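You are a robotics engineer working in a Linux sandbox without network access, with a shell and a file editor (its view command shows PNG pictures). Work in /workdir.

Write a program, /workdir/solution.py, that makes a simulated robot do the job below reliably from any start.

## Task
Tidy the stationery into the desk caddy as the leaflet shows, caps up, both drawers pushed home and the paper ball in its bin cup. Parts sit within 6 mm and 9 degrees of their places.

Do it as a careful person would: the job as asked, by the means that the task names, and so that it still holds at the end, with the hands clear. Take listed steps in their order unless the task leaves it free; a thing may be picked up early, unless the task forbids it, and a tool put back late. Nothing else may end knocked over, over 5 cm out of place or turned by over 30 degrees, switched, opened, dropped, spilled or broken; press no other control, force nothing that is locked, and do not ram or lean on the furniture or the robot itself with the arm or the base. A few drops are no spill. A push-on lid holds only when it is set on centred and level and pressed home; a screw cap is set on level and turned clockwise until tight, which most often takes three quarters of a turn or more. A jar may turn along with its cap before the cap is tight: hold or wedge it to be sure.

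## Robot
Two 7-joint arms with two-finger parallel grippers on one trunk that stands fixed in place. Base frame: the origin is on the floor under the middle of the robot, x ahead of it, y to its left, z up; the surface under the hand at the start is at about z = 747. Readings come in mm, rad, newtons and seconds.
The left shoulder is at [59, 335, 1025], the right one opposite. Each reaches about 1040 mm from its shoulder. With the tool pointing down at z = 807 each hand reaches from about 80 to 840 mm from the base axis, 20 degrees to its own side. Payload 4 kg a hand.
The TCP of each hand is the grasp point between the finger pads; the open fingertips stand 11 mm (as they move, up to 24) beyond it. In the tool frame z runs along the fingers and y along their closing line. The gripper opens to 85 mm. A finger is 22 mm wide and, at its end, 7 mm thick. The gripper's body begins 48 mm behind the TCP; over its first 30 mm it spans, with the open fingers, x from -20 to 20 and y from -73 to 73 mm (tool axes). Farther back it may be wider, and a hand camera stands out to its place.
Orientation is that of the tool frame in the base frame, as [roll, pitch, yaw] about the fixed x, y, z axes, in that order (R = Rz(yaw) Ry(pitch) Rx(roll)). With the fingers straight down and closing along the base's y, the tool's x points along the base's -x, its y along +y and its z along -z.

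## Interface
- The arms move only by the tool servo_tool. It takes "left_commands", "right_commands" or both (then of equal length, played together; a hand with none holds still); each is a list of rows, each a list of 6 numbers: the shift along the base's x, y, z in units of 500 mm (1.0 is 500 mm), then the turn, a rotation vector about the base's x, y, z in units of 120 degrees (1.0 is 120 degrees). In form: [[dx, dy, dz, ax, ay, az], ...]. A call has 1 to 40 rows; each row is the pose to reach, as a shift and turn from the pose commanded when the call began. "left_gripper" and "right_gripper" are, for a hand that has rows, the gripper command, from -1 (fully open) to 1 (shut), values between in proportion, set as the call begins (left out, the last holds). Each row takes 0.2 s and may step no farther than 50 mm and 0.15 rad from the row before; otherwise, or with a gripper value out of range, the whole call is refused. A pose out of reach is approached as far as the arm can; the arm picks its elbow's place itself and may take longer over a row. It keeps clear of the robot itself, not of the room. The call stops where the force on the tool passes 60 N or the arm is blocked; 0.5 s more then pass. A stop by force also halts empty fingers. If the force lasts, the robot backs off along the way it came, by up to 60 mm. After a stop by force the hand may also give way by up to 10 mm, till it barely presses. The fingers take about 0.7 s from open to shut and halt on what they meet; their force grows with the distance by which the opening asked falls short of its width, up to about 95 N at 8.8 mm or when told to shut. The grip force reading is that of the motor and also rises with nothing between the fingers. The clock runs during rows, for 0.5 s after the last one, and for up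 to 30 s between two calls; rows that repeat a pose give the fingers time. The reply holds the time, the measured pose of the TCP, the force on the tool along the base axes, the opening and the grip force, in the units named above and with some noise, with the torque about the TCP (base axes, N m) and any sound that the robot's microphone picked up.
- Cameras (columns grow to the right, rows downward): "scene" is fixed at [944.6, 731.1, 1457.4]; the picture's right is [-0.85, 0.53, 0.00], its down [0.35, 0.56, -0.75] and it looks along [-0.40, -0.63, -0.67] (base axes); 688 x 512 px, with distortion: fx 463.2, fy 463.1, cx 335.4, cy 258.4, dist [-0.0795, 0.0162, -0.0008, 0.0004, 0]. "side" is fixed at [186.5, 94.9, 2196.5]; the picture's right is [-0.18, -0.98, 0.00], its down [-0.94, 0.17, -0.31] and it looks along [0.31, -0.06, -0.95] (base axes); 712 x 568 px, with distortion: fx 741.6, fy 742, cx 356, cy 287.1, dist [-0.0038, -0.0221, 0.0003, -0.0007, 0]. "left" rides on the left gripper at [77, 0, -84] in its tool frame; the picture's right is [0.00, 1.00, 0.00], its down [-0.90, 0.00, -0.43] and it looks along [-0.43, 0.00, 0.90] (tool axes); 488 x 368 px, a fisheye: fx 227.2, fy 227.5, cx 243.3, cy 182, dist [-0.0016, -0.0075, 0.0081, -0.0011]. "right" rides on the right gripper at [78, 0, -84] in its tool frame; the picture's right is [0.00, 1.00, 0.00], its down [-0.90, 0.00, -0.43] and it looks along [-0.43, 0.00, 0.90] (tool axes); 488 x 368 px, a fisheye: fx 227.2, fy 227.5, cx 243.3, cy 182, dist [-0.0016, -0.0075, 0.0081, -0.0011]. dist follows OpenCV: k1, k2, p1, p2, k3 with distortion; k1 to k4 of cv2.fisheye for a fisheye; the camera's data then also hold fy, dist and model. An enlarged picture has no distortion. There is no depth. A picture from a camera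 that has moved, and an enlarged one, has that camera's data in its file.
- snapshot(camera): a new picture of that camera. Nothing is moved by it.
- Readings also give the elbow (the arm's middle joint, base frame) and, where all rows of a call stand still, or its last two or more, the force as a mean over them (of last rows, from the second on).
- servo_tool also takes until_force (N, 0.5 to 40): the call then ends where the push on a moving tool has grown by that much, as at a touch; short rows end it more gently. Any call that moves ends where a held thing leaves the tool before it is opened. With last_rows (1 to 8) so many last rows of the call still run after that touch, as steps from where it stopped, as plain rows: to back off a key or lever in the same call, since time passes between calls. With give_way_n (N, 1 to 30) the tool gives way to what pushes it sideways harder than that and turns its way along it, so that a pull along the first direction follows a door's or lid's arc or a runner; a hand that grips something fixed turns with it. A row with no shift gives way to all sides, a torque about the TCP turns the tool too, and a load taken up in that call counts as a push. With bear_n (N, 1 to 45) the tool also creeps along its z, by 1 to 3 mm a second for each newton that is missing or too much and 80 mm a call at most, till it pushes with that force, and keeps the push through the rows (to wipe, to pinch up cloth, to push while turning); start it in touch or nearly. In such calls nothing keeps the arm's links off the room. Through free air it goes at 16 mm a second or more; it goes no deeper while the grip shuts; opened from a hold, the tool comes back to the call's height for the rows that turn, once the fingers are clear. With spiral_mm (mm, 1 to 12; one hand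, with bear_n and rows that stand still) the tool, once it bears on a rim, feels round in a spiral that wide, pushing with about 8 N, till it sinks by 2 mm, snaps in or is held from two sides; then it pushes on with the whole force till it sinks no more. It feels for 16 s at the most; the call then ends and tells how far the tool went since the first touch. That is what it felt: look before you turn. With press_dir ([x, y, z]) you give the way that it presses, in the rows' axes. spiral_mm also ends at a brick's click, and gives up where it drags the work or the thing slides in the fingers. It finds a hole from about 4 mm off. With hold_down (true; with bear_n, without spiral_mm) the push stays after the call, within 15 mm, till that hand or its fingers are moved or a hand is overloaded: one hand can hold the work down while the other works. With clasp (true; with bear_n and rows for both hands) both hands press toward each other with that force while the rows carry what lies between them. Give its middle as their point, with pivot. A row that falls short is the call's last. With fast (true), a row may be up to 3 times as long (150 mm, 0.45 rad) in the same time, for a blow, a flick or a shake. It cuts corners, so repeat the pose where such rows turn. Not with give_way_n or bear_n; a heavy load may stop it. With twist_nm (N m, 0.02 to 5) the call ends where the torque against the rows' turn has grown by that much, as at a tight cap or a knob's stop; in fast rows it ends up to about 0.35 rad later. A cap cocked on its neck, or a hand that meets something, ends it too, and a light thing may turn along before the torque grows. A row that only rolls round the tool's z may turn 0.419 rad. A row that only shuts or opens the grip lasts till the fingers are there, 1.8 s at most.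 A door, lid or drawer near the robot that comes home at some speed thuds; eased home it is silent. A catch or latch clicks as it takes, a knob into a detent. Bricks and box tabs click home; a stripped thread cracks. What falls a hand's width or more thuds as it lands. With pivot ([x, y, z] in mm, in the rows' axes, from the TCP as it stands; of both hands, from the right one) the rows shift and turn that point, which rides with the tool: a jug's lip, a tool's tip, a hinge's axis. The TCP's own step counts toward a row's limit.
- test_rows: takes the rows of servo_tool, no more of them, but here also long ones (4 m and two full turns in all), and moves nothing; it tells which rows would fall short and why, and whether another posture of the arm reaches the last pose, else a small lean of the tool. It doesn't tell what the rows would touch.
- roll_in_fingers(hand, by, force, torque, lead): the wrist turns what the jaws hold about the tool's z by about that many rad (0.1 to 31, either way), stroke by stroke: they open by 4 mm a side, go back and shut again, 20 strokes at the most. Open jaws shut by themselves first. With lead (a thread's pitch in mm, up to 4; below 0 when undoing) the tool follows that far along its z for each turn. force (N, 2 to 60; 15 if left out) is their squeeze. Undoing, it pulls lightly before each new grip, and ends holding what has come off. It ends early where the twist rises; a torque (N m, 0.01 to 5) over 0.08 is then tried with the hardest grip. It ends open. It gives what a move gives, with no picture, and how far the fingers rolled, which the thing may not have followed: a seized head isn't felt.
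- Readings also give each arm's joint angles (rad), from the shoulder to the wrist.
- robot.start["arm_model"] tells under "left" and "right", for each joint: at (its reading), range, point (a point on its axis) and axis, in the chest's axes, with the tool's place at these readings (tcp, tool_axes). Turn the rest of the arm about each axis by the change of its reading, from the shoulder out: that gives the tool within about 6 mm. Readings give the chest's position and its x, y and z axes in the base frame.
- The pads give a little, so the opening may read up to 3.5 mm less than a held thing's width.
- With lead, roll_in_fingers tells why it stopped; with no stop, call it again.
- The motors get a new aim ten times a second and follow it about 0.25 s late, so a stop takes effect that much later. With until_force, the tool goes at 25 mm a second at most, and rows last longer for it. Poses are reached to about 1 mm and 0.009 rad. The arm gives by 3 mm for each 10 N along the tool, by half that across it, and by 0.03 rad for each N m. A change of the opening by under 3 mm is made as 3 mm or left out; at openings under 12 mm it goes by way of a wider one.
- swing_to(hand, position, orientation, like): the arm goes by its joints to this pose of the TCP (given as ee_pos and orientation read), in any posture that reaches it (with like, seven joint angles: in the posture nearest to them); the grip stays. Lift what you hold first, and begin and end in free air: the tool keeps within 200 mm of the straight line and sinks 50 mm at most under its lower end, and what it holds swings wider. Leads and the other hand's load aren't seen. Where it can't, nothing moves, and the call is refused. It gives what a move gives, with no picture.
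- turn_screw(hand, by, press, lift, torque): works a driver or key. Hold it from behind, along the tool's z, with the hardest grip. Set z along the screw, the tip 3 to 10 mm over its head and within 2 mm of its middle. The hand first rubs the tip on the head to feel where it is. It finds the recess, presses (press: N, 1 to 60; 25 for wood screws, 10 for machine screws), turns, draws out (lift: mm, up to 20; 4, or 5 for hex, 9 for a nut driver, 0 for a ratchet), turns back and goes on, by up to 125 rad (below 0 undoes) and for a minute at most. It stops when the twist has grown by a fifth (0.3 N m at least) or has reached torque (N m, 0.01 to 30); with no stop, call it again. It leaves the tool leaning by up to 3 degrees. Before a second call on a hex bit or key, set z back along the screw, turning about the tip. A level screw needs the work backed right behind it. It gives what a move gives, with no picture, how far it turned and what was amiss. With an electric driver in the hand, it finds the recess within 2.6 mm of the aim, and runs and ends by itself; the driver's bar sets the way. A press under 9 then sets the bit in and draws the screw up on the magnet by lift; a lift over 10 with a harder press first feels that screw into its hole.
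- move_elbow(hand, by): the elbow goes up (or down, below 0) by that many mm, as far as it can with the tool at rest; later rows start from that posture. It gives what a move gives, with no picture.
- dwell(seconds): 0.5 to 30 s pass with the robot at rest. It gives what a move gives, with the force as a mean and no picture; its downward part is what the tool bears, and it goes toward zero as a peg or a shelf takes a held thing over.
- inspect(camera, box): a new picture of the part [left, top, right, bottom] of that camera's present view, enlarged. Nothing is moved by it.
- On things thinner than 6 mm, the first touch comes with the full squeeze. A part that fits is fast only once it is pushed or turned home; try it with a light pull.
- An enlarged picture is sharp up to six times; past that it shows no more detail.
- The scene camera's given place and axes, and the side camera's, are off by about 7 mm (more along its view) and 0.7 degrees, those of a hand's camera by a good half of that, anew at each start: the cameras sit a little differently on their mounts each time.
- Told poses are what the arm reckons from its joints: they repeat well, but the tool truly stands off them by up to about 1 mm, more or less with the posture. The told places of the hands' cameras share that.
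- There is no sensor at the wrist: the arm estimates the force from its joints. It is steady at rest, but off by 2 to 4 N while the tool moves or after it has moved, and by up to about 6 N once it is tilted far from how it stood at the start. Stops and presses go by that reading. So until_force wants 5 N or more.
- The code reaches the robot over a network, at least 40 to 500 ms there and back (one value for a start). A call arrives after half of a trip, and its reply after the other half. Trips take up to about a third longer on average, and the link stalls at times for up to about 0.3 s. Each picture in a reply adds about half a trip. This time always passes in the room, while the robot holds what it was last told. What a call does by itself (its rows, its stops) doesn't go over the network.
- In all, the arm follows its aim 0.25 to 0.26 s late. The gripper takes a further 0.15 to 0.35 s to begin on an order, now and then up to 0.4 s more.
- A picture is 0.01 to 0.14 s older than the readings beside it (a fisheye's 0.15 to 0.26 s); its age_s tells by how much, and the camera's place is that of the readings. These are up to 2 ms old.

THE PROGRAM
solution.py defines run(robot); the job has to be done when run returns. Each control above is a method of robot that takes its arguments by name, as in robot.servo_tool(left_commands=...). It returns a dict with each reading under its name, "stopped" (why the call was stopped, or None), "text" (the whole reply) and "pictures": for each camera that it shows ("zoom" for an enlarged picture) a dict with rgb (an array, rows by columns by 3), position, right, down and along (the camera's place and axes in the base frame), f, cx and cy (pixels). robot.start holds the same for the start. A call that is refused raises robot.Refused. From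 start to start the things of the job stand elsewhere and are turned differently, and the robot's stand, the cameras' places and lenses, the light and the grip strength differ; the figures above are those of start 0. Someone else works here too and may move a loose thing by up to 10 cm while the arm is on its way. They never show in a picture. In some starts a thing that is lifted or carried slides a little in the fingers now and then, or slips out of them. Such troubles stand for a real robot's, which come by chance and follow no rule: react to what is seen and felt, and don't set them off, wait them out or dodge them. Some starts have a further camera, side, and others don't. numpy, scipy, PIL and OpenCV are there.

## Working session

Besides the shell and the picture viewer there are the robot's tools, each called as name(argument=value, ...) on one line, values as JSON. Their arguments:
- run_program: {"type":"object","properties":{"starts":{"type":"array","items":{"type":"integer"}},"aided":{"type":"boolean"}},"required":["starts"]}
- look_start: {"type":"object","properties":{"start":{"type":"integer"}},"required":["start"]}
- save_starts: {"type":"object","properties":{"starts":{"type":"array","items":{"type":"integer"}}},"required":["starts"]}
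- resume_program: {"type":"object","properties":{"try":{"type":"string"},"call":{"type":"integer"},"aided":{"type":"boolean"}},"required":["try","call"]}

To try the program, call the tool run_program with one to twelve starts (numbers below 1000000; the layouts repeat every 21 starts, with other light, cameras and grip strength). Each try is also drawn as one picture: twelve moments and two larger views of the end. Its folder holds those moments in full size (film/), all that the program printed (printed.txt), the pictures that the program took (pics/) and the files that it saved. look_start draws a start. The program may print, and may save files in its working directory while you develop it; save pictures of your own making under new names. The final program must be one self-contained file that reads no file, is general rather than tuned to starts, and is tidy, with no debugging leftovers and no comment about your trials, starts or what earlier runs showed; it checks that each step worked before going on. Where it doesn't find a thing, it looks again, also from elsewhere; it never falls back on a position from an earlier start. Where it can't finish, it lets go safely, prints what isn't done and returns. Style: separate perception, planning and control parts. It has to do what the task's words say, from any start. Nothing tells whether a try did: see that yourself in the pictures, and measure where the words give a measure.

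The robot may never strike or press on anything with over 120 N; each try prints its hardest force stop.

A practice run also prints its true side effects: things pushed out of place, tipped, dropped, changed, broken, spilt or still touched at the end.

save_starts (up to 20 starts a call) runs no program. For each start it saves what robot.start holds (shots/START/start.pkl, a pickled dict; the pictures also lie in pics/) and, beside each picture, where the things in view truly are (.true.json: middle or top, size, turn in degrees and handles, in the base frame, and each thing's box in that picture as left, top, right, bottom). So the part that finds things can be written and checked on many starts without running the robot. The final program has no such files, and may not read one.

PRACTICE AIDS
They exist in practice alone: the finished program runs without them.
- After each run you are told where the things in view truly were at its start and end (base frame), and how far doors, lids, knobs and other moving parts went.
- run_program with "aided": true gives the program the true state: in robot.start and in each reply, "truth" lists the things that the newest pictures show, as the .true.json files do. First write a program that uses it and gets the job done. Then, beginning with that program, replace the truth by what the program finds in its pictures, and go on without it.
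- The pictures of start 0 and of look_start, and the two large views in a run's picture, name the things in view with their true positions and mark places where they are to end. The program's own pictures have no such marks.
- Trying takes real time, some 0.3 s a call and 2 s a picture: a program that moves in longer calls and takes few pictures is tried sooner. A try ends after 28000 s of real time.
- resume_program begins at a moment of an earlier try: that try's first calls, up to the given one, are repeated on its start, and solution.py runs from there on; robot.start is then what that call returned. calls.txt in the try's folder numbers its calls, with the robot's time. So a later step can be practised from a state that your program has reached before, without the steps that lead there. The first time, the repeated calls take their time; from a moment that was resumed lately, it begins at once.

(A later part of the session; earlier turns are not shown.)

```bash
cd /workdir && grep -n "SETBACK\|PRINT All\|PRINT Not\|JAM\|NOT HOME" keep/026_start81/log.txt | cut -c1-170; awk '$1>=160 && $1<=173' keep/026_start81/log.txt | cut -c1-200;  awk '$1>=574 && $1<=595' keep/026_start81/log.txt | cut -c1-200; awk '$1>=612 && $1<=628' keep/026_start81/log.txt | cut -c1-200; awk '$1>=650 && $1<=665' keep/026_start81/log.txt | cut -c1-200
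```

```text
127: 172    394 SETBACK grey drawer the memo block slipped out of the fingers | err [-2.04  0.53  2.02] dyaw -0 tilt 0
369: 488    966 SETBACK tape the tape isn't where it was | err [ 0.13 -2.25  0.33] dyaw -170 tilt 0
454: 594   1154 SETBACK punch the punch slipped out of the fingers | err [  38.28 -184.99   39.09] dyaw -36 tilt 0
483: 627   1212 SETBACK punch the punch slipped out of the fingers | err [ 68.22 -92.88  63.18] dyaw -2 tilt 0
516: 664   1286 SETBACK punch the punch slipped out of the fingers | err [64.68 19.58 25.19] dyaw -85 tilt 90
641: 831   1554 SETBACK paste stick the paste stick slipped out of the fingers | err [37.79 86.1  -2.97] dyaw 168 tilt 0
857:1114   2050 SETBACK paper ball the paper ball slipped out of the fingers | err [-0.9   2.73 21.88] dyaw 22 tilt 0
917:1208   2168 SETBACK paper ball the paper ball won't come to its place | err [ -6.2   -0.2  -14.81] dyaw 0 tilt 142
1127:1526   2614 PRINT All parts are in the caddy.
 160    366    line  r 1 [0. 0. 0.] [ 702.6 -334.5  923.8] F [-0.4, -0.3, -1.2] w 45.2 0.0 45.5 
 161    369    swing l [ 842.9  217.  1038.3] qerr 0.01 perr 0.8 0.1 
 162    372    swing l [ 677.8  480.4 1061.6] qerr 0.02 perr 0.6 0.1 
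 163    375    swing l [ 459.9  450.3 1084. ] qerr 0.01 perr 0.3 0.0 
 164    378    swing r [ 585.1 -233.   853.4] qerr 0.05 perr 0.5 0.1 
 165    382    swing r [ 640.4 -219.5  893. ] qerr 0.03 perr 0.3 0.1 
 166    384    swing r [ 684.6 -195.3  861.5] qerr 0.06 perr 0.7 0.1 
 168    385 glance memo block 0.87 1.7 0.2 | err [-0.93  0.92  1.91] dyaw 179 tilt 0
 169    389    line  r 14 [ 14.67 -22.39 -48.6 ] [ 699.3 -218.5  812.5] F [-2.3, 0.7, 0.9] w 45.2 0.0  
 170    391    line  r 1 [0. 0. 0.] [ 699.2 -218.1  812.5] F [-2.2, 0.9, 1.0] w 36.0 18.6 33.5 
 171    393    line  r 5 [-0.13  0.14 44.81] [ 699.7 -218.   857.6] F [-2.6, 1.6, -0.8] w 33.2 0.1  stopped in row 5 (right hand): the held thing left the tool; the commanded pose is now the measured 
 172    394    line  r 1 [0. 0. 0.] [ 699.7 -218.   857.6] F [-2.5, 1.6, -0.7] w 45.2 0.2 45.5 
 172    394 SETBACK grey drawer the memo block slipped out of the fingers | err [-2.04  0.53  2.02] dyaw -0 tilt 0
 172    394 PRINT Setback: the memo block slipped out of the fingers
 574   1106 glance correction fluid 0.76 2.3 0.1 | err [-1.3  -1.42  1.84] dyaw 62 tilt 0
 574   1106 plan punch 1.0 l15/w57@[451. 232. 789.] > l75/w57@[660. -40. 836.]out0 rt 919
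 575   1110    line  l 1 [0. 0. 0.] [498.7 298.2 895. ] F [2.3, -1.1, 0.8] w 66.0 0.1 67.5 
 576   1113    swing r [525.5 -63.  891.2] qerr 0.01 perr 0.5 0.0 
 577   1116    swing r [ 532.2 -253.4  972.7] qerr 0.01 perr 0.6 0.0 
 578   1119    swing r [ 459.7 -450.2 1084.4] qerr 0.05 perr 0.6 0.0 
 579   1122    swing l [506.2 297.2 899.6] qerr 0.01 perr 0.4 0.0 
 580   1124    swing l [513.2 295.2 905.6] qerr 0.0 perr 0.7 0.0 
 581   1127    swing l [498.1 273.6 882.5] qerr 0.02 perr 0.2 0.0 
 582   1130    swing l [481.2 253.4 861. ] qerr 0.01 perr 0.8 0.1 
 583   1133    swing l [465.  234.7 841.1] qerr 0.04 perr 0.7 0.1 
 585   1134 glance punch 0.74 1.8 0.3 | err [-1.31 -0.85  1.32] dyaw 0 tilt 0
 586   1138    line  l 14 [-12.66  -2.2  -52.63] [451.3 232.5 788.6] F [-0.2, -0.4, 0.1] w 66.0 0.1  
 587   1140    line  l 1 [0. 0. 0.] [451.5 232.4 789. ] F [-0.2, -0.5, 0.1] w 58.0 17.6 54.5 
 588   1142    line  l 5 [-0.33 -0.   45.24] [451.6 233.  834.3] F [-0.1, -1.2, -0.6] w 58.0 17.8  
 590   1143 held punch 0.71 [-0.86  0.34 -1.12 -0.15  0.17 -0.07] False | err [-0.5  -0.01  1.74] dyaw 0 tilt 0
 590   1143 plan punch 0.7 l75/w57@[659. -39. 836.]out0 rt 939
 591   1147    swing l [445.9 143.5 841.2] qerr 0.01 perr 0.5 17.8 
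 592   1150    swing l [473.8  64.5 867.8] qerr 0.02 perr 0.8 17.3 
 593   1152    swing l [496.8  36.  885.3] qerr 0.39 perr 49.1 0.1 stopped (left hand): the held thing left the tool; the commanded pose is now the measured one
 594   1154    line  l 1 [0. 0. 0.] [496.9  36.1 885.3] F [3.5, -3.0, 0.7] w 67.7 0.0 67.5 
 594   1154 SETBACK punch the punch slipped out of the fingers | err [  38.28 -184.99   39.09] dyaw -36 tilt 0
 594   1154 PRINT Setback: the punch slipped out of the fingers
 595   1155    line  l 3 [ 0.1  0.1 40. ] [497.1  36.6 925.3] F [5.3, -2.8, -0.5] w 68.0 0.1  
 612   1182    swing r [ 443.7 -290.9  925.1] qerr 0.04 perr 0.3 0.0 
 613   1184    swing r [ 391.2 -453.9 1013.8] qerr 0.06 perr 0.7 0.1 
 614   1187    swing r [ 259.8 -560.2 1084. ] qerr 0.01 perr 0.3 0.0 
 615   1190    swing l [454.7 -38.6 830.5] qerr 0.0 perr 0.2 0.0 
 617   1192 glance punch 0.71 1.4 0.3 | err [-1.59 -0.2   0.55] dyaw 0 tilt 0
 618   1196    line  l 14 [-11.17   7.33 -52.4 ] [443.2 -30.8 777.7] F [0.2, 0.1, -0.9] w 67.7 0.2  
 619   1197    line  l 1 [0. 0. 0.] [443.2 -31.  778.2] F [0.4, 0.1, -0.5] w 58.0 17.6 54.5 
 620   1199    line  l 5 [-0.2   0.1  45.29] [443.  -30.9 822.9] F [0.5, 1.8, -1.2] w 57.6 17.2  
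 622   1200 held punch 0.64 [-0.34  0.57 -0.46  0.18 -0.02  0.25] False | err [-0.93  0.3   1.47] dyaw -1 tilt 0
 622   1200 plan punch 0.7 l75/w57@[661. -50. 833.]out0 rt 979
 623   1202    swing l [388.1 -40.9 862.4] qerr 0.01 perr 0.4 18.2 
 624   1206    swing l [395.9 -89.7 868.8] qerr 0.01 perr 0.7 17.2 
 625   1210    swing l [ 497.8 -112.6  896.7] qerr 0.01 perr 0.8 17.5 
 626   1211    swing l [ 511.3 -111.8  899.9] qerr 0.79 perr 161.7 0.0 stopped (left hand): the held thing left the tool; the commanded pose is now the measured one
 627   1212    line  l 1 [0. 0. 0.] [ 510.7 -112.7  899.9] F [5.3, -2.7, 0.1] w 68.0 0.2 67.5 
 627   1212 SETBACK punch the punch slipped out of the fingers | err [ 68.22 -92.88  63.18] dyaw -2 tilt 0
 627   1212 PRINT Setback: the punch slipped out of the fingers
 628   1214    line  l 1 [-0.6 -0.9 10. ] [ 509.7 -112.7  910.2] F [5.4, -4.2, 0.1] w 68.0 0.1  
 650   1256    line  r 1 [0. 0. 0.] [ 259.9 -560.1 1083.9] F [-1.9, -0.1, -1.7] w 46.0 0.0 46.2 
 651   1260    swing l [ 549.7  241.6 1020.6] qerr 0.0 perr 0.4 0.0 
 652   1263    swing l [ 459.9  560.  1083.6] qerr 0.04 perr 0.4 0.0 
 653   1266    swing r [ 370.6 -466.8 1023.8] qerr 0.07 perr 0.4 0.2 
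 654   1268    swing r [ 430.6 -292.1  957.8] qerr 0.06 perr 0.7 0.0 
 655   1271    swing r [358.3 -65.  898.4] qerr 0.02 perr 1.4 0.2 
 657   1272 glance punch 0.67 1.9 1.0 | err [-1.12 -0.91  2.29] dyaw -40 tilt 90
 658   1276    line  r 15 [ 14.02  -6.58 -54.37] [372.9 -72.8 844.5] F [-1.0, 1.4, 0.1] w 45.6 0.0  
 659   1278    line  r 1 [0. 0. 0.] [372.9 -72.5 844.8] F [-1.1, 1.4, 0.0] w 36.0 18.7 33.2 
 660   1280    line  r 5 [ 0.03 -0.03 45.39] [373.2 -72.6 889.8] F [-2.9, 1.1, -3.0] w 36.0 17.8  
 662   1281 held punch 0.68 [-0.53  0.    0.    0.22  0.29 -0.22] False | err [-0.17  0.44  0.87] dyaw 24 tilt 90
 662   1281 plan punch 0.1 r16/w36@[640. -59. 851.]out0 rt 1030
 663   1284    swing r [498.8 -43.3 937.9] qerr 0.03 perr 0.5 0.3 stopped (right hand): the held thing left the tool; the commanded pose is now the measured one
 664   1286    line  r 1 [0. 0. 0.] [498.7 -43.3 938. ] F [0.5, 1.3, -1.1] w 46.8 0.1 46.2 
 664   1286 SETBACK punch the punch slipped out of the fingers | err [64.68 19.58 25.19] dyaw -85 tilt 90
 664   1286 PRINT Setback: the punch slipped out of the fingers
 665   1288    swing r [ 452.1 -115.5 1070.4] qerr 0.03 perr 0.7 0.1 
```

```bash
cd /workdir && sed -n 175,234p src/22_kit.py; cat src/42_grips.py
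```

```text
    name: str
    shape: Shape
    seat: np.ndarray = None      # its pose in the caddy
    depth: float = 0.0           # how far it goes into the caddy
    pinches: tuple = ()          # closing axes, each with the box of the part that the pads may bear on
    ups: tuple = (EZ,)           # its axes that can point up while it rests, the usual one first
    steady: int = 1              # so many of those are fit to set it down on
    turns: int = 1               # so many turns about its z look alike
    squeezes: tuple = (2, 5, 9)  # how far under its width the jaws are told to go, in turn,
    firm: float = 7.0            # until they hold it with this force (N)
    way: np.ndarray = field(default_factory=lambda: EZ)    # out of its seat
    outs: tuple = (0,)           # how far short of its seat it may be let go
    leeway: float = 4.0          # how far from its seat it may lie in the end

    @property
    def slides(self):
        return self.way[2] == 0

    @property
    def twins(self):
        return frame(turn(EZ, np.arange(self.turns) * 2 * np.pi / self.turns))


def leaflet_steps():
    """The parts in the order of the leaflet's steps."""
    whole = ((-200,) * 3, (200,) * 3)
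    flat = ((EX, whole), (EY, whole), (EZ, whole))
    across = flat[:1]

    def in_pocket(name, shape, rotation=np.eye(3)):
        low, high = shape.solids.placed(frame(rotation)).bounds()
        seat = frame(rotation, np.r_[np.mean(POCKETS[name], 0) - (low + high)[:2] / 2, FLOOR - low[2]])
        return name, shape, seat, CADDY_TOP - FLOOR

    def in_hole(name, shape):
        return name, shape, frame(None, np.r_[HOLES[name][0], FLOOR]), CADDY_TOP - FLOOR

    def drawer(name, colour):
        front = ((-30, -60, 0), (30, -34, 40))
        return Kind(name, drawer_shape(colour), frame(None, (BAYS[name], -28.7, 5.9)), 94.3,
                    ((EX, whole), (EY, front)), ANY_SIDE, 4, way=-EY, outs=(6, 40), leeway=1.6)

    def marker(colour):
        return Kind(*in_hole(colour + " marker", marker_shape(colour)), across, (EY, EZ), 1, ROUND)

    return [
        [drawer("grey drawer", "grey"), drawer("black drawer", "dark")],
        [Kind("staple box", block_shape(16.3, 26.8, 19.1, "teal"), frame(None, (29.75, -21.0, TRAY)), 4.6,
              flat, ANY_SIDE, 6, 2, squeezes=(2, 3.2), firm=3.5),
         Kind("tape", tape_shape(), frame(None, np.r_[PEG, TRAY]), 12.4, across, (EZ, EY), 1, ROUND)],
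        [Kind(*in_pocket("punch", punch_shape(), ON_END), flat[1:], ANY_SIDE, 4, squeezes=(3, 6, 9)),
         Kind(*in_pocket("memo block", block_shape(36.3, 17.2, 72.8, "yellow")), flat, ANY_SIDE, 6, 2),
         Kind(*in_hole("paste stick", paste_shape()), across, (EZ, EY), 2, ROUND)],
        [Kind(*in_hole("correction fluid", fluid_shape()), across, (EZ, EY), 2, ROUND),
         Kind(*in_pocket("stapler", stapler_shape(), ON_END), flat[1:], (EZ, EY, -EY, -EX, -EZ), 4)],
        [Kind("paper ball", ball_shape(), frame(None, np.r_[CUP, 4.0]), 92.3,
              ((EX, ((-20, -4, 12), (20, 4, 20))),), (EZ,), 1, ROUND, (6, 9, 12), 5.0, outs=(40, 55, 70), leeway=30.0),
         marker("orange"), marker("green")]]


GAP = 5.0          # between a pad and the part while the fingers come and go
BACK_OFF = 55.0    # of the open hand along its fingers, before and after a grip
CUP_WALL = 12.0    # the room between the pads that the cup's curved wall needs


@dataclass
class Grips:
    """Ways to hold a part: the tool's poses in the part's frame, the widths held and what each costs."""
    tools: np.ndarray
    widths: np.ndarray
    costs: np.ndarray
    floors: np.ndarray    # how far the fingers have to stay above the desk

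    def __add__(self, other):
        return Grips(*(np.r_[own, more] for own, more in zip(vars(self).values(), vars(other).values())))


def pinch_grips(part, axis, low, high):
    """Tool pose, width and cost of each sound grip that closes along an axis on the part between two corners."""
    solids, centre = part.shape.bulk.placed(np.eye(4), part.scale), part.shape.centre * part.scale
    corners = np.array(solids.bounds())
    low, high = np.maximum(corners[0], np.multiply(low, part.scale)), np.minimum(corners[1], np.multiply(high, part.scale))
    points = grid(*([0] if along else np.linspace(a + 0.4, b - 0.4, int((b - a) / 1.6) + 2)
                    for a, b, along in zip(low, high, axis)))
    first, last = low @ axis, high @ axis
    enter, leave = np.clip(solids.spans(points + first * axis, points + last * axis), 0, 1) * (last - first) + first
    near, far = np.where(enter < leave, enter, np.inf).min(0), np.where(enter < leave, leave, -np.inf).max(0)
    points, near, far = points[near < far], near[near < far], far[near < far]
    for forward in turn(axis, np.radians(np.arange(0, 360, 15))) @ np.roll(axis, 1):
        side = np.cross(axis, forward)
        u, v = points @ side, points @ forward
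        moving = np.abs(forward) > 0.1
        limit = np.where(forward > 0, corners[1], -corners[0])[moving] - 2.0 - 11 * np.abs(side[moving])
        count = int(max(np.ptp(u) - 14, 0) / 9) // 2 * 2 + 1
        for across in (u.min() + u.max()) / 2 + np.linspace(-1, 1, count) * (count > 1) * (np.ptp(u) / 2 - 6):
            strip = np.abs(u - across) < 11
            deepest = np.min((limit - across * (side * np.sign(forward))[moving]) / np.abs(forward[moving]))
            for tip in np.unique(np.minimum(v[strip].min() + np.array([11, 16, 24, 36]), deepest)):
                under = strip & (v < tip) & (v > tip - 37)
                if under.sum() < 8:
                    continue
                left, right = near[under].min(), far[under].max()
                touch = points[under & (near < left + 0.4) & (far > right - 0.4)]
                if len(touch) < 10 or not 8 < right - left < 66:
                    continue
                bearing = touch.mean(0)
                spread = np.sqrt(np.sum(np.var(touch, 0)))
                lever = np.linalg.norm(np.cross(centre - bearing, axis))
                margin = min(tip - bearing @ forward, 13 - abs(bearing @ side - across))
                cost = (1.5 + 0.05 * lever) / spread + 0.25 * max(6 - margin, 0)
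                position = across * side + (tip - fingertip(right - left)) * forward + (left + right) / 2 * axis
                yield frame(np.c_[side, axis, forward], position), right - left, cost


def all_grips(part):
    """The grips on a part with which nothing but the pads touches it, with the camera on either side."""
    found = [grip for axis, box in part.kind.pinches for grip in pinch_grips(part, axis, *box) if grip[2] < 1.8]
    tools, widths, costs = (np.array(column) for column in zip(*found))
    tools, widths, costs = np.r_[tools, tools @ frame(turn(EZ, np.pi))], np.tile(widths, 2), np.tile(costs, 2)
    solids = part.shape.bulk.placed(np.eye(4), part.scale)
    free = np.all([solids.clearance(carried(tools, hand_balls(widths + extra)), 2) > 0.9 for extra in (3, 2 * GAP)], (0, 2))
    return Grips(tools[free], widths[free], costs[free], np.full(free.sum(), 0.8))


def pushes(drawer):
    """Tool poses, in a drawer's frame, at which the shut fingers just touch the end of its knob."""
    solids = drawer.shape.solids.placed(np.eye(4), drawer.scale)
    choices = grid(np.arange(0, 360, 30), (0, 15, 22, 30, 45, 60), np.arange(0, 360, 30), (16, 27))
    choices = choices[(choices[:, 1] > 0) | (choices[:, 0] == 0)]
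    axes = Rotation.from_euler("ZYZ", choices[:, :3], degrees=True).as_matrix() @ turn(EX, np.pi)
    pads = (choices[:, 3:] * EZ - 90 * EY) * drawer.scale
    tools = frame(axes, pads - (fingertip(0) - 6) * axes[:, :, 2])[axes[:, 1, 2] > -0.4]
    balls = hand_balls(0.0)
    for _ in range(8):
        clearances = solids.clearance(carried(tools, balls))
        tools = shifted(tools, clearances.min(-1)[:, None] * EY)
    touching = np.take_along_axis(carried(tools, balls), clearances.argmin(-1)[:, None, None], 1)[:, 0]
    on_knob = (np.abs(touching[:, 0]) < 4.5) & (touching[:, 1] < -52 * drawer.scale)
    return tools[(clearances.min(-1) < 0.2) & on_knob]


def cup_grips(caddy):
    """Tool poses, in the caddy's frame, that pinch the wall of its cup."""
    spin, lean, roll = np.radians(grid(np.arange(0, 360, 30), (-30, -15, 0, 15, 30), (0, 180))).T
    axes = turn(EZ, spin) @ turn(EY, lean) @ turn(EX, np.pi) @ turn(EZ, roll)
    return frame(axes, (np.r_[CUP, 94] + 40.3 * turn(EZ, spin)[:, :, 1]) * caddy.scale)
```

```bash
cd /workdir && L(){ awk -v a=$2 -v b=$3 '$1>=a && $1<=b' keep/026_start$1/log.txt | grep -v "   swing" | cut -c1-210; echo; }; L 81 480 500; L 81 550 570; L 81 985 1030; L 81 1100 1230
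```

```text
 488    966 glance tape 0.69 4.4 0.0 | err [ 0.13 -2.25  0.33] dyaw -170 tilt 0
 488    966 SETBACK tape the tape isn't where it was | err [ 0.13 -2.25  0.33] dyaw -170 tilt 0
 488    966 PRINT Setback: the tape isn't where it was
 493    974 examine tape True [(0.48)] | err [-1.01 -0.84  0.45] dyaw -164 tilt 0
 494    974 glance punch 0.51 1.7 0.3 | err [-1.89  0.23  0.49] dyaw 0 tilt 0
 495    974 glance memo block 0.83 2.1 1.0 | err [-1.9   1.75  2.06] dyaw 0 tilt 0
 495    974 plan tape 1.7 r60/w49@[393. 390. 781.] > r60/w49@[ 693. -122.  827.]out0 rt 815
 496    978    line  r 1 [0. 0. 0.] [374.2 344.9 808.6] F [0.7, 0.2, -2.0] w 60.0 0.1 59.5 
 500    985    line  r 1 [  0.06  -0.11 -10.14] [379.2 343.4 807.5] F [-0.8, 0.6, 0.9] w 60.0 0.0  

 551   1061 examine punch False [(0.43), (0.22), (0.2), (0.16), (0.14), (0.13)] | err [-3.48  1.06  0.58] dyaw 1 tilt 0
 557   1076 examine punch False [(0.39), (0.22), (0.21), (0.16), (0.14), (0.14)] | err [0.64 0.8  1.17] dyaw 0 tilt 0
 564   1090 search  punch [((0.83), ([430., 227., 756.])), ((0.5), ([448., 230., 755.])), ((0.45), ([415., 225., 755.])), ((0.42), ([429., 230., 755.]))] 

 985   1798 examine stapler True [(0.43)] | err [-2.68 -0.04  2.87] dyaw -1 tilt 0
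 990   1812 examine stapler True [(0.34)] | err [-6.61 67.91  4.43] dyaw -1 tilt 0
 997   1830 examine stapler True [(0.31)] | err [-1.66 59.57  3.83] dyaw -1 tilt 0
 999   1830 search  stapler [((0.34), ([681., 199., 754.])), ((0.32), ([683., 201., 754.])), ((0.3), ([692., 186., 754.])), ((0.3), ([688., 203., 754.])), ((0.28), ([690., 189., 754.])), ((0.26), ([682., 200., 
 999   1830 search  stapler [((0.37), ([687., 203., 783.])), ((0.32), ([687., 202., 783.])), ((0.3), ([679., 199., 765.])), ((0.26), ([680., 215., 783.])), ((0.26), ([691., 191., 783.])), ((0.12), ([698., 185.,
 999   1830 search  stapler [] 
 999   1830 search  stapler [] 
 999   1830 search  stapler [] 
1001   1830 examine stapler False [(0.24), (0.23), (0.22), (0.2), (0.16), (0.14)] | err [0.42 3.81 1.87] dyaw -3 tilt 0
1003   1830 examine stapler False [(0.32), (0.25), (0.25), (0.24), (0.2), (0.19)] | err [-4.56  1.42  0.41] dyaw 4 tilt 0
1009   1853 examine stapler False [(0.51), (0.41), (0.39), (0.39), (0.32), (0.31)] | err [-3.11  2.9  -1.16] dyaw -0 tilt 0
1009   1853 plan stapler 4.2 l45/w21@[683. 203. 780.] > l45/w21@[480.  13. 802.] > r30/w21@[480. -10. 839.] > r30/w21@[ 651. -108.  846.]out0 rt 1489
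1010   1856    line  l 1 [0. 0. 0.] [662.9 345.9 908.3] F [2.6, 0.5, 0.4] w 32.0 0.1 31.4 
1017   1878    line  l 1 [ 0.09 -0.07 -9.89] [664.3 235.7 819.1] F [5.1, -2.5, -0.2] w 32.0 0.0  
1019   1880 glance stapler 0.65 1.8 0.2 | err [-3.11  2.9  -1.16] dyaw -0 tilt 0
1020   1884    line  l 14 [ 19.36 -34.51 -37.66] [683.6 201.4 781.1] F [4.7, -2.2, 1.0] w 32.0 0.1  
1021   1886    line  l 1 [0. 0. 0.] [683.7 201.7 781.4] F [5.2, -2.2, 1.2] w 22.0 17.1 19.4 
1022   1888    line  l 5 [ 0.2   0.21 45.13] [683.7 201.8 827. ] F [6.2, -1.3, -1.4] w 22.0 17.3  
1024   1889 held stapler 0.8 [ 1.27 -2.3  -0.35  0.34  0.25 -0.12] False | err [-0.44 -0.37  1.53] dyaw -0 tilt 0
1024   1889 plan stapler 3.8 l44/w21@[480.  13. 805.] > r30/w21@[480. -10. 839.] > r30/w21@[ 651. -108.  846.]out0 rt 1509

1100   2015 examine green marker True [(0.67)] | err [-0.4   0.58  1.36] dyaw -1 tilt 90
1100   2015 plan paper ball 2.5 r30/w34@[ 513. -229.  784.] > r30/w34@[851. -63. 861.]out70 rt 1615
1101   2020    line  r 1 [0. 0. 0.] [ 575.3 -256.7  915.7] F [-1.6, 0.3, 0.0] w 44.0 0.1 44.1 
1109   2039 glance paper ball 0.49 1.2 0.0 | err [-2.04  2.23 -0.39] dyaw 20 tilt 0
1110   2043    line  r 14 [ 16.94 -21.8  -47.99] [ 513.3 -228.3  783.8] F [-2.5, 0.0, 0.0] w 44.0 0.1  
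1111   2045    line  r 1 [0. 0. 0.] [ 513.2 -228.2  784.2] F [-2.5, 1.2, 2.0] w 29.6 4.2 28.1 
1112   2046    line  r 1 [0. 0. 0.] [ 513.4 -228.5  784.5] F [-2.5, 1.2, 2.9] w 24.0 33.2 25.1 
1113   2049    line  r 5 [-0.03 -0.23 45.85] [ 513.8 -228.9  829.4] F [-3.6, 1.3, -1.2] w 28.1 0.1  stopped in row 5 (right hand): the held thing left the tool; the commanded pose is now the measured one
1114   2050    line  r 1 [0. 0. 0.] [ 513.8 -228.9  829.6] F [-3.4, 1.1, -1.3] w 44.0 0.1 44.1 
1114   2050 SETBACK paper ball the paper ball slipped out of the fingers | err [-0.9   2.73 21.88] dyaw 22 tilt 0
1114   2050 PRINT Setback: the paper ball slipped out of the fingers
1115   2052    line  r 5 [ 0.   0.  70.2] [ 513.5 -229.   899.7] F [-2.1, 1.3, -2.8] w 44.0 0.0  
1119   2056 search  paper ball [((0.56), ([ 541., -209.,  755.]))] 
1129   2082 examine paper ball False [(0.54)] | err [-1.45  0.58  4.1 ] dyaw 4 tilt 141
1133   2088 examine paper ball True [(0.48)] | err [-1.03  0.35  3.15] dyaw -3 tilt 141
1134   2088 glance orange marker 0.75 2.2 0.8 | err [-0.44  3.23 -0.95] dyaw 180 tilt 90
1135   2088 glance green marker 0.82 1.8 0.1 | err [ 0.6  -1.42  1.36] dyaw -0 tilt 90
1135   2088 plan paper ball 2.5 r30/w34@[ 539. -215.  783.] > r30/w34@[851. -63. 861.]out70 rt 1654
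1136   2091    line  r 1 [0. 0. 0.] [ 535.5 -188.6  926.6] F [-4.6, 1.5, -0.8] w 44.0 0.1 44.1 
1140   2097 glance paper ball 0.65 1.4 0.0 | err [-1.03  0.35  3.15] dyaw -3 tilt 141
1141   2101    line  r 14 [  5.75  26.37 -48.18] [ 538.1 -215.4  782.3] F [-1.7, 0.1, 0.3] w 44.0 0.1  
1142   2103    line  r 1 [0. 0. 0.] [ 537.7 -215.4  782.6] F [-1.8, 0.4, 1.3] w 28.8 1.6 28.1 
1143   2105    line  r 1 [0. 0. 0.] [ 537.9 -215.8  783.2] F [-0.6, -0.5, 0.5] w 28.1 20.0 25.1 stopped in row 1 (right hand): the held thing left the tool; the commanded pose is now the measured one
1144   2106    line  r 1 [0. 0. 0.] [ 537.9 -215.8  783.6] F [-0.1, -0.1, -0.3] w 25.6 4.8 25.1 
1145   2108    line  r 1 [0. 0. 0.] [ 537.9 -215.9  783.7] F [-0.1, -0.5, -0.4] w 24.0 9.2 22.1 
1146   2110    line  r 5 [ 0.  -0.1 45.1] [ 537.5 -216.3  828.7] F [-0.4, -1.9, -0.9] w 24.0 8.7  
1148   2111 held paper ball 0.75 [-0.18 -1.2  -7.03  0.59 -0.1   0.  ] False | err [-1.94 -0.85 -4.31] dyaw 0 tilt 141
1148   2111 plan paper ball 1.6 r30/w34@[852. -63. 869.]out70 rt 1668
1159   2129 held paper ball 0.56 [-1.34 -0.57 -6.62  0.03 -0.07  0.  ] 0.81 | err [ -4.52   0.38 -11.75] dyaw 0 tilt 141
1159   2129 plan paper ball 1.5 r30/w34@[854. -62. 876.]out70 rt 1685
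1160   2132    line  r 1 [ 0.2  -0.15  9.93] [851.3 -63.  918.1] F [0.2, 1.7, -2.2] w 24.0 9.0  
1166   2134 held paper ball 0.49 [-0.18 -0.09 -4.17 -0.04  0.11 -0.01] 0.82 | err [ -4.58   0.54 -16.32] dyaw 0 tilt 141
1166   2134 plan paper ball 1.6 r30/w34@[854. -62. 880.]out70 rt 1692
1172   2139 held paper ball 0.49 [ 0.16 -0.23  4.2   0.09  0.08 -0.02] 0.81 | err [ -4.48   0.24 -11.82] dyaw 0 tilt 141
1172   2139 plan paper ball 1.5 r30/w34@[854. -62. 876.]out70 rt 1698
1178   2144 held paper ball 0.58 [ 1.57  0.49  6.98 -0.13  0.46 -0.06] 0.8 | err [-2.77  0.46 -4.84] dyaw 0 tilt 141
1178   2144 plan paper ball 1.7 r30/w34@[852. -62. 869.]out70 rt 1705
1184   2149 held paper ball 0.57 [-1.19 -0.3  -4.62  0.08 -0.41 -0.03] 0.82 | err [-3.53  0.09 -9.8 ] dyaw 0 tilt 141
1184   2149 plan paper ball 1.5 r30/w34@[853. -62. 874.]out70 rt 1711
1190   2154 held paper ball 0.52 [-0.41 -0.27 -3.65  0.13 -0.21 -0.01] 0.82 | err [ -5.41  -0.08 -13.3 ] dyaw 0 tilt 141
1190   2154 plan paper ball 1.6 r29/w34@[854. -61. 877.]out70 rt 1717
1196   2159 held paper ball 0.47 [-0.69  0.04 -4.61 -0.05 -0.22 -0.01] 0.82 | err [ -5.7   -0.   -18.62] dyaw 0 tilt 141
1196   2159 plan paper ball 1.6 r29/w34@[855. -61. 882.]out70 rt 1723
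1202   2164 held paper ball 0.41 [-2.14 -0.21 -3.55 -0.02 -0.62  0.03] 0.82 | err [ -7.47  -0.45 -22.31] dyaw 0 tilt 142
1202   2164 plan paper ball 1.8 r29/w34@[858. -61. 871.]out55 rt 1729
1208   2168 held paper ball 0.48 [ 2.19  0.53  6.83 -0.2   0.81 -0.02] 0.81 | err [ -6.2   -0.2  -14.81] dyaw 0 tilt 142
1208   2168 SETBACK paper ball the paper ball won't come to its place | err [ -6.2   -0.2  -14.81] dyaw 0 tilt 142
1208   2168 PRINT Setback: the paper ball won't come to its place
1208   2168 plan paper ball 1.6 r30/w34@[855. -62. 879.]out70 rt 1735
1214   2173 held paper ball 0.59 [ 1.94  0.65  7.07 -0.27  0.8  -0.04] 0.81 | err [-3.16  0.17 -6.98] dyaw 0 tilt 141
1214   2173 plan paper ball 1.5 r30/w34@[852. -63. 871.]out70 rt 1742
1220   2178 held paper ball 0.63 [-1.67 -1.36  5.88 -1.95  5.61 -0.05] 0.81 | err [-3.13  0.33 -1.76] dyaw 0 tilt 141
1220   2178 plan paper ball 1.8 r36/w34@[850. -62. 864.]out70 rt 1748
1226   2184 held paper ball 0.58 [ 0.46  0.21 -4.6  -0.3   0.59  0.01] 0.82 | err [-3.03  0.41 -6.67] dyaw 2 tilt 135
1226   2184 plan paper ball 1.4 r37/w34@[849. -60. 869.]out70 rt 1755
```

```bash
cd /workdir && for d in keep/02[456]_*; do echo $d $(grep "calibrated" $d/log.txt | cut -c12-330 | sed 's/array//g; s/  */ /g'); done; ls keep/026_start81/*.jpg | sed -n '1p;/v05[5-7]/p;/v098/p'; sed -n 150,332p src/30_fit.py
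```

```text
keep/024_start68 calibrated caddy 0.8 753.7354670928427 [([ 1.6 , -1.03, 2.08, 0.04, 0.03, 0.27]), ([-0.01, -1.88, 0.95, -0.28, -0.04, 0.39])] | err [-0.31 -0.21 -0.64] dyaw -0 tilt 0 s 1.0114/1.009 foot 754.0
keep/024_start71 calibrated caddy 0.84 744.6517079877411 [([ 3.65, 3.05, 5.56, 0.21, -0.08, 0.22]), ([ 0.1 , 1.52, -2.81, -0.36, -0.18, 0.03])] | err [ 1.76 0.08 -0.14] dyaw 0 tilt 0 s 1.0405/1.032 foot 745.0
keep/025_start70 calibrated caddy 0.83 742.9145916721113 [([ 3.91, 1.35, -1.06, 0.09, -0.11, -0.12]), ([-2.87, 0.92, 2.76, -0.17, 0.1 , 0.14])] | err [-0.19 -0.36 -0.34] dyaw 0 tilt 0 s 0.9725/0.972 foot 743.0
keep/025_start72 calibrated caddy 0.81 749.7024100079435 [([-0.5 , 0.86, 2.08, 0.6 , -0.2 , -0.1 ]), ([-2.47, -1.62, 3.98, -0.3 , -0.42, -0.43])] | err [ 0.57 -0.38 0.29] dyaw -0 tilt 0 s 1.0312/1.025 foot 749.0
keep/025_start73 calibrated caddy 0.53 764.8335172844278 [([ 7.6 , -1.04, 9.21, -0.42, -0.59, -0.22]), ([ 7.98, -1.33, 11.98, -0.12, -0.51, -0.29])] | err [8.77 0.04 7.01] dyaw -1 tilt 0 s 1.0151/1.025 foot 758.0
keep/025_start75 calibrated caddy 0.77 759.1075563571602 [([-2.81, -1.76, -0.6 , 0.1 , 0.13, 0.12]), ([ 1.56, -0.84, -3.64, 0.13, 0.17, -0.28])] | err [0.47 0.36 0.08] dyaw -0 tilt 0 s 1.0401/1.040 foot 759.0
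keep/025_start78 calibrated caddy 0.79 759.6959769339262 [([-1.5 , 0.36, -5.23, 0.03, -0.07, 0.48]), ([ 2.69, 0.07, 1.42, -0.27, -0.66, 0.6 ])] | err [-0.64 0.89 -0.03] dyaw 0 tilt 0 s 0.9589/0.960 foot 759.0
keep/025_start80 calibrated caddy 0.73 748.2404352512729 [([ 2.29, -3.05, -0.24, -0.15, -0.26, -0.09]), ([ 0.35, 1.24, -4.74, -0.12, -0.25, 0.19])] | err [-1.93 -1.46 0.9 ] dyaw 0 tilt 0 s 1.0083/1.006 foot 747.0
keep/026_start73 calibrated caddy 0.77 759.0 [([-4.05, 3.25, 4.18, 0.07, -0.36, -0.3 ]), ([-2.75, -1.6 , 6.31, 0.32, -0.29, -0.34])] | err [-0.18 0.2 1.56] dyaw -0 tilt 0 s 1.0310/1.025 foot 758.0
keep/026_start77 calibrated caddy 0.68 743.2 [([ 3.84, -2.99, -1.22, -0.05, 0.27, -0.17]), ([ 2.41, -2.78, -2.49, -0.17, 0.32, -0.12])] | err [-0.03 -0.54 0.68] dyaw 0 tilt 0 s 1.0296/1.028 foot 742.0
keep/026_start81 calibrated caddy 0.76 754.7 [([-0.46, -3.27, -1.38, -0.11, -0.07, 0.35]), ([-1.34, 1.42, 1.26, -0.01, -0. , 0.03])] | err [-1.3 1.31 1.6 ] dyaw 0 tilt 0 s 1.0334/1.032 foot 753.0
keep/026_start82 calibrated caddy 0.75 758.7 [([2.79, 1.03, 0.52, 0.17, 0.02, 0.06]), ([ 1.46, 0.77, 1.45, 0.05, -0.02, 0.4 ])] | err [ 0.06 -0.49 0.22] dyaw -0 tilt 0 s 0.9907/0.991 foot 758.0
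keep/026_start88 calibrated caddy 0.77 750.4 [([ 2.91, -2.86, 3.68, -0.43, 0.43, -0.07]), ([ 5.01, -1.47, -3.1 , -0.31, 0.03, 0.47])] | err [-0.29 0.11 -0.34] dyaw 0 tilt 0 s 0.9844/0.987 foot 750.0
keep/026_start99 calibrated caddy 0.77 759.8 [([ 0.65, -3.54, 5.5 , -0.09, -0.26, 0.49]), ([ 0.5 , 1.29, -0.81, -0.16, -0.28, 0.12])] | err [ 0.24 0.3 -0.07] dyaw 0 tilt 0 s 0.9607/0.960 foot 759.0
keep/026_start81/v0083_cal.jpg
keep/026_start81/v0557_examine.jpg
keep/026_start81/v0572_examine.jpg
keep/026_start81/v0573_glance.jpg
keep/026_start81/v0574_glance.jpg
    length = np.linalg.norm(way, axis=1, keepdims=True)
    ahead = way / length @ centres.T
    at = np.clip(ahead, 0, length)
    return (np.sum(centres ** 2, 1) - 2 * at * ahead + at ** 2 < (balls[:, 3] + 1.0) ** 2).any(1)


def outline(edges, eye):
    """Where edge points show from an eye (..., 1, 3) in their own frame, and how much each counts."""
    points, along, first, second, radius = edges[:, :3], edges[:, 3:6], edges[:, 6:9], edges[:, 9:12], edges[:, 12:]
    distance = np.linalg.norm(eye - points, axis=-1, keepdims=True)
    sight = (eye - points) / distance
    a, b = np.sum(first * sight, -1, keepdims=True), np.sum(second * sight, -1, keepdims=True)
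    all_round, crease = ~first.any(-1, keepdims=True), a * b > 0
    out = np.where(crease, first + second, np.abs(b) * first + np.abs(a) * second)
    out = unit(np.where(all_round, unit(np.cross(along, sight)) + radius / distance * sight, out))
    weight = np.where(crease, np.clip(1 - radius / 1.2, 0, 1), 1.0) * (all_round | (np.maximum(a, b) > 0.12))
    return points + radius * out, weight[..., 0] * (np.abs(np.sum(along * sight, -1)) < 0.96)


class Match:
    """The picture's edges found beside a thing's edge points in one view, up to `reach` pixels off."""

    PEAKS = 3

    def __init__(self, thing, view, others, reach):
        self.thing, self.view = thing, view
        points, weight = outline(thing.shape.edges, apply(inverse(thing.pose), [view.eye]) / thing.scale)
        world = apply(thing.pose, points * thing.scale)
        lifted = world + 0.8 * unit(view.eye - world)
        keep = weight > 0
        keep[keep] = view.shows(lifted[keep], others + thing.screen(-0.9))
        self.points, self.weight = points[keep], weight[keep]
        self.pixels, depth = view.project(world[keep])
        self.fineness = view.focal / depth
        ahead = world[keep] + thing.shape.edges[keep, 3:6] @ thing.pose[:3, :3].T
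        tangent = unit(view.project(ahead)[0] - self.pixels)
        self.normal = tangent[:, ::-1] * [1, -1]
        self.offsets, self.strength = np.zeros((2, len(depth), self.PEAKS))
        if len(depth):
            self._search(tangent, int(np.ceil(reach)) + 2)

    def _search(self, tangent, reach):
        line = self.pixels[:, None] + np.arange(-reach - 1, reach + 2)[:, None] * self.normal[:, None]
        profile = sum(self.view.sample(line + side * tangent[:, None]) for side in (-3, -1, 1, 3)) / 4
        slope = np.sqrt(np.mean((profile[:, 2:] - profile[:, :-2]) ** 2, -1))
        before, here, after = slope[:, :-2], slope[:, 1:-1], slope[:, 2:]
        ground = ndimage.minimum_filter1d(slope, 9)[:, 1:-1]
        height = np.where((here > before) & (here >= after), here - 0.5 * ground, 0)
        place = np.arange(1 - reach, reach) + 0.5 * (after - before) / np.maximum(2 * here - before - after, 1e-6)
        level = height ** 2 / (height ** 2 + (2.5 * self.view.grain + 1) ** 2)
        level *= (height / np.maximum(height.max(1, keepdims=True), 1e-6)) ** 0.3
        best = np.argsort(-level * np.exp(-0.7 * (place / reach).clip(-1, 1) ** 2), 1)[:, :self.PEAKS]
        self.strength = np.take_along_axis(level, best, 1)
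        self.offsets = np.take_along_axis(place, best, 1) * (self.strength > 0)

    def pull(self, width):
        """World points, how far in pixels each should move along its normal, and with what weight."""
        world = apply(self.thing.pose, self.points * self.thing.scale)
        moved = np.sum((self.view.project(world)[0] - self.pixels) * self.normal, 1)
        miss = self.offsets - moved[:, None]
        belief = self.strength * np.exp(-0.5 * (miss / width) ** 2)
        total = belief.sum(1)
        return world, np.sum(belief * miss, 1) / (total + 1e-9), self.weight * total / (total + 0.25)

    def effects(self, world):
        """For each unknown, how many pixels the points move along their normals as it changes."""
        view, pose = self.view, self.view.pose
        local = (world - pose[:3, 3]) @ pose[:3, :3]
        inward = -np.sum(self.normal * local[:, :2], 1) / local[:, 2]
        gradient = np.c_[self.normal, inward] @ pose[:3, :3].T * (view.focal / local[:, 2:])
        lever = world - self.thing.pose[:3, 3]
        spin, none = np.cross(world - pose[:3, 3], gradient), np.zeros(len(world))
        yield self.thing, np.c_[gradient, np.cross(lever, gradient), np.sum(lever * gradient, 1)]
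        yield view.error, -np.c_[gradient, spin, none]
        yield view.camera, -np.c_[gradient @ view.tool[:3, :3], spin @ view.tool[:3, :3], none]

    def support(self):
        """The weight of the edge points that lie on an edge of the picture, and of all of them."""
        width = np.maximum(1.0, self.thing.shape.slack * self.fineness)[:, None]
        near = self.strength * np.exp(-0.5 * (self.offsets / width) ** 2)
        return np.array([np.sum(self.weight * near.max(1, initial=0)), self.weight.sum()])


def doubt(shift=0.0, tilt=0.0, scale=0.0, axes=np.eye(3)):
    """Likely changes of an unknown: mm along and degrees about the given axes, and a share of its size."""
    matrix = np.zeros((7, 7))
    matrix[:3, :3], matrix[3:6, 3:6], matrix[6, 6] = axes * shift, axes * np.radians(tilt), scale
    return matrix[:, matrix.any(0)]


def fresh_errors(views, shift=0.4, tilt=0.04):
    """Forgets what fits have made of the arm's error in each view, and gives the doubts about it."""
    for view in views:
        view.error.pose = np.eye(4)
    return {view.error: doubt(shift, tilt) for view in views}


def matches(things, views, others, reach):
    """Each thing matched in each view that shows it, with how many pixels an edge may be off."""
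    for thing in things:
        blockers = sum((other.solids(1.0) for other in things if other is not thing), others)
        for view in views:
            fineness = view.focal / max(view.project(thing.middle)[1], 60)
            width = max(0.7, fineness * max(0.5 * reach, thing.shape.slack / 2))
            match = Match(thing, view, blockers, min(2.5 * width, 60))
            if len(match.points) > 3:
                yield match, width


def fit(things, views, doubts, others, reaches=(4, 2, 1, 0.5)):
    """Moves the unknowns in `doubts` until the things' edges lie on those in the views.

    Edges are sought within each of `reaches` (mm) in turn; `others` are the solids that may hide them.
    """
    columns, count = {}, 0
    for unknown, likely in doubts.items():
        columns[unknown] = slice(count, count + likely.shape[1])
        count += likely.shape[1]
    change = np.zeros(count)
    for reach in reaches:
        found = list(matches(things, views, others, reach))
        for _ in range(4):
            normal, target = np.eye(count), -change
            for match, width in found:
                world, miss, weight = match.pull(width)
                rows = np.zeros((len(world), count))
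                for unknown, block in match.effects(world):
                    if unknown in doubts:
                        rows[:, columns[unknown]] = block @ doubts[unknown]
                weight = weight / (0.5 + width ** 2 + (0.4 * match.fineness) ** 2)
                normal += rows.T @ (rows * weight[:, None])
                target = target + rows.T @ (weight * miss)
            step = np.linalg.solve(normal, target)
            change += step
            for unknown, likely in doubts.items():
                move = likely @ step[columns[unknown]]
                unknown.pose, unknown.scale = nudged(unknown.pose, move[:6]), unknown.scale * (1 + move[6])


def support(thing, views, others):
    """The share of a thing's edges that the views bear out."""
    found, sought = sum((match.support() for match, _ in matches([thing], views, others, 1.2)), np.array([0.0, 4.0]))
    return found / sought


def grade(thing, views, others):
    """How well the views bear out both the edges and the colours of a thing (0 to 1)."""
    points = apply(thing.pose, thing.shape.patches[:, :3] * thing.scale)
    normals = thing.shape.patches[:, 3:] @ thing.pose[:3, :3].T
    tally = {colour: np.zeros(2) for colour in thing.shape.colours}
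    for view in views:
        seen = np.sum(normals * unit(view.eye - points), 1) > 0.25
        seen[seen] = view.shows((points + 0.6 * normals)[seen], others + thing.screen(-0.3))
        for colour in tally:
            like, _ = view.read(view.likeness(colour), points[seen & (thing.shape.colours == colour)])
            tally[colour] += like.sum(), len(like)
    like, count = np.array(list(tally.values())).T
    trust = count / (count + 2) / np.where(count < 0.3 * count.max(), 2, 1)
    colours = np.sum(trust * like / np.maximum(count, 1)) / max(trust.sum(), 0.3)
    return support(thing, views, others) * (0.3 + 0.7 * colours)


def fit_mounts(caddy, views, others):
    """Fits the caddy and the cameras' mounts to the views, from several heights; gives the support of the poorer views."""
    doubts = {caddy: doubt(10, (0.3, 0.3, 2), 0.03)} | {view.camera: doubt(3, 0.45) for view in views}

    def state():
        return [(unknown.pose, unknown.scale) for unknown in doubts]

    def restore(values):
        for unknown, (pose, scale) in zip(doubts, values):
            unknown.pose, unknown.scale = pose, scale

    first, ranked = state(), []
    for lift in (0, -7, 7, -14, 14):
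        restore(first)
        caddy.pose = shifted(caddy.pose, lift * EZ)
        fit([caddy], views, doubts | fresh_errors(views, 2, 0.3), others, (14, 8, 5, 3, 1.5))
        fit([caddy], views, doubts | fresh_errors(views), others, (8, 5, 3, 1.5, 0.8, 0.5))
        ranked.append((np.mean(sorted(support(caddy, [view], others) for view in views)[:4]), state()))
    score, best = best_first(ranked)[0]
    restore(best)
    return score
```

```bash
cd /workdir && cat dev/cat.py; ls keep/026_start81/*.jpg | wc -l; ls keep/026_start81/*.jpg | grep "v0[459]\|v100" | xargs -n1 basename | tr '\n' ' '; W=4 S=380 python3 dev/cat.py 026_start81 0557 0572 0997 1009
```

```text
"""cat.py folder name... -> my/a.png (pictures packed in rows, 3 wide unless W=)"""
import sys,glob,cv2,numpy as np,os
W=int(os.environ.get('W',3)); S=int(os.environ.get('S',400)); tiles=[]
for n in sys.argv[2:]:
    for f in sorted(glob.glob(f'/workdir/runs/{sys.argv[1]}*/v*{n}*.jpg')):
        im=cv2.imread(f)
        for r in range(0,im.shape[0],488):
            for c in range(0,im.shape[1],488):
                t=cv2.resize(im[r:r+488,c:c+488],(S,S),interpolation=cv2.INTER_AREA); cv2.putText(t,os.path.basename(f)[1:-4],(4,14),0,.45,(255,0,255),1); tiles.append(t)
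while len(tiles)%W: tiles.append(0*tiles[0])
cv2.imwrite('/workdir/my/a.png',np.vstack([np.hstack(tiles[i:i+W]) for i in range(0,len(tiles),W)]))
219
v0404_examine.jpg v0405_glance.jpg v0406_glance.jpg v0407_glance.jpg v0408_glance.jpg v0416_examine.jpg v0425_glance.jpg v0430_held.jpg v0444_held.jpg v0450_held.jpg v0456_held.jpg v0462_examine.jpg v0472_examine.jpg v0473_glance.jpg v0474_glance.jpg v0475_glance.jpg v0488_glance.jpg v0493_examine.jpg v0494_glance.jpg v0495_glance.jpg v0502_glance.jpg v0507_held.jpg v0519_held.jpg v0525_held.jpg v0531_held.jpg v0538_examine.jpg v0557_examine.jpg v0572_examine.jpg v0573_glance.jpg v0574_glance.jpg v0585_glance.jpg v0590_held.jpg v0901_held.jpg v0912_held.jpg v0921_examine.jpg v0928_examine.jpg v0936_glance.jpg v0941_held.jpg v0954_held.jpg v0960_held.jpg v0966_held.jpg v0973_held.jpg v0978_examine.jpg v0997_examine.jpg v1001_examine.jpg v1009_examine.jpg 
```

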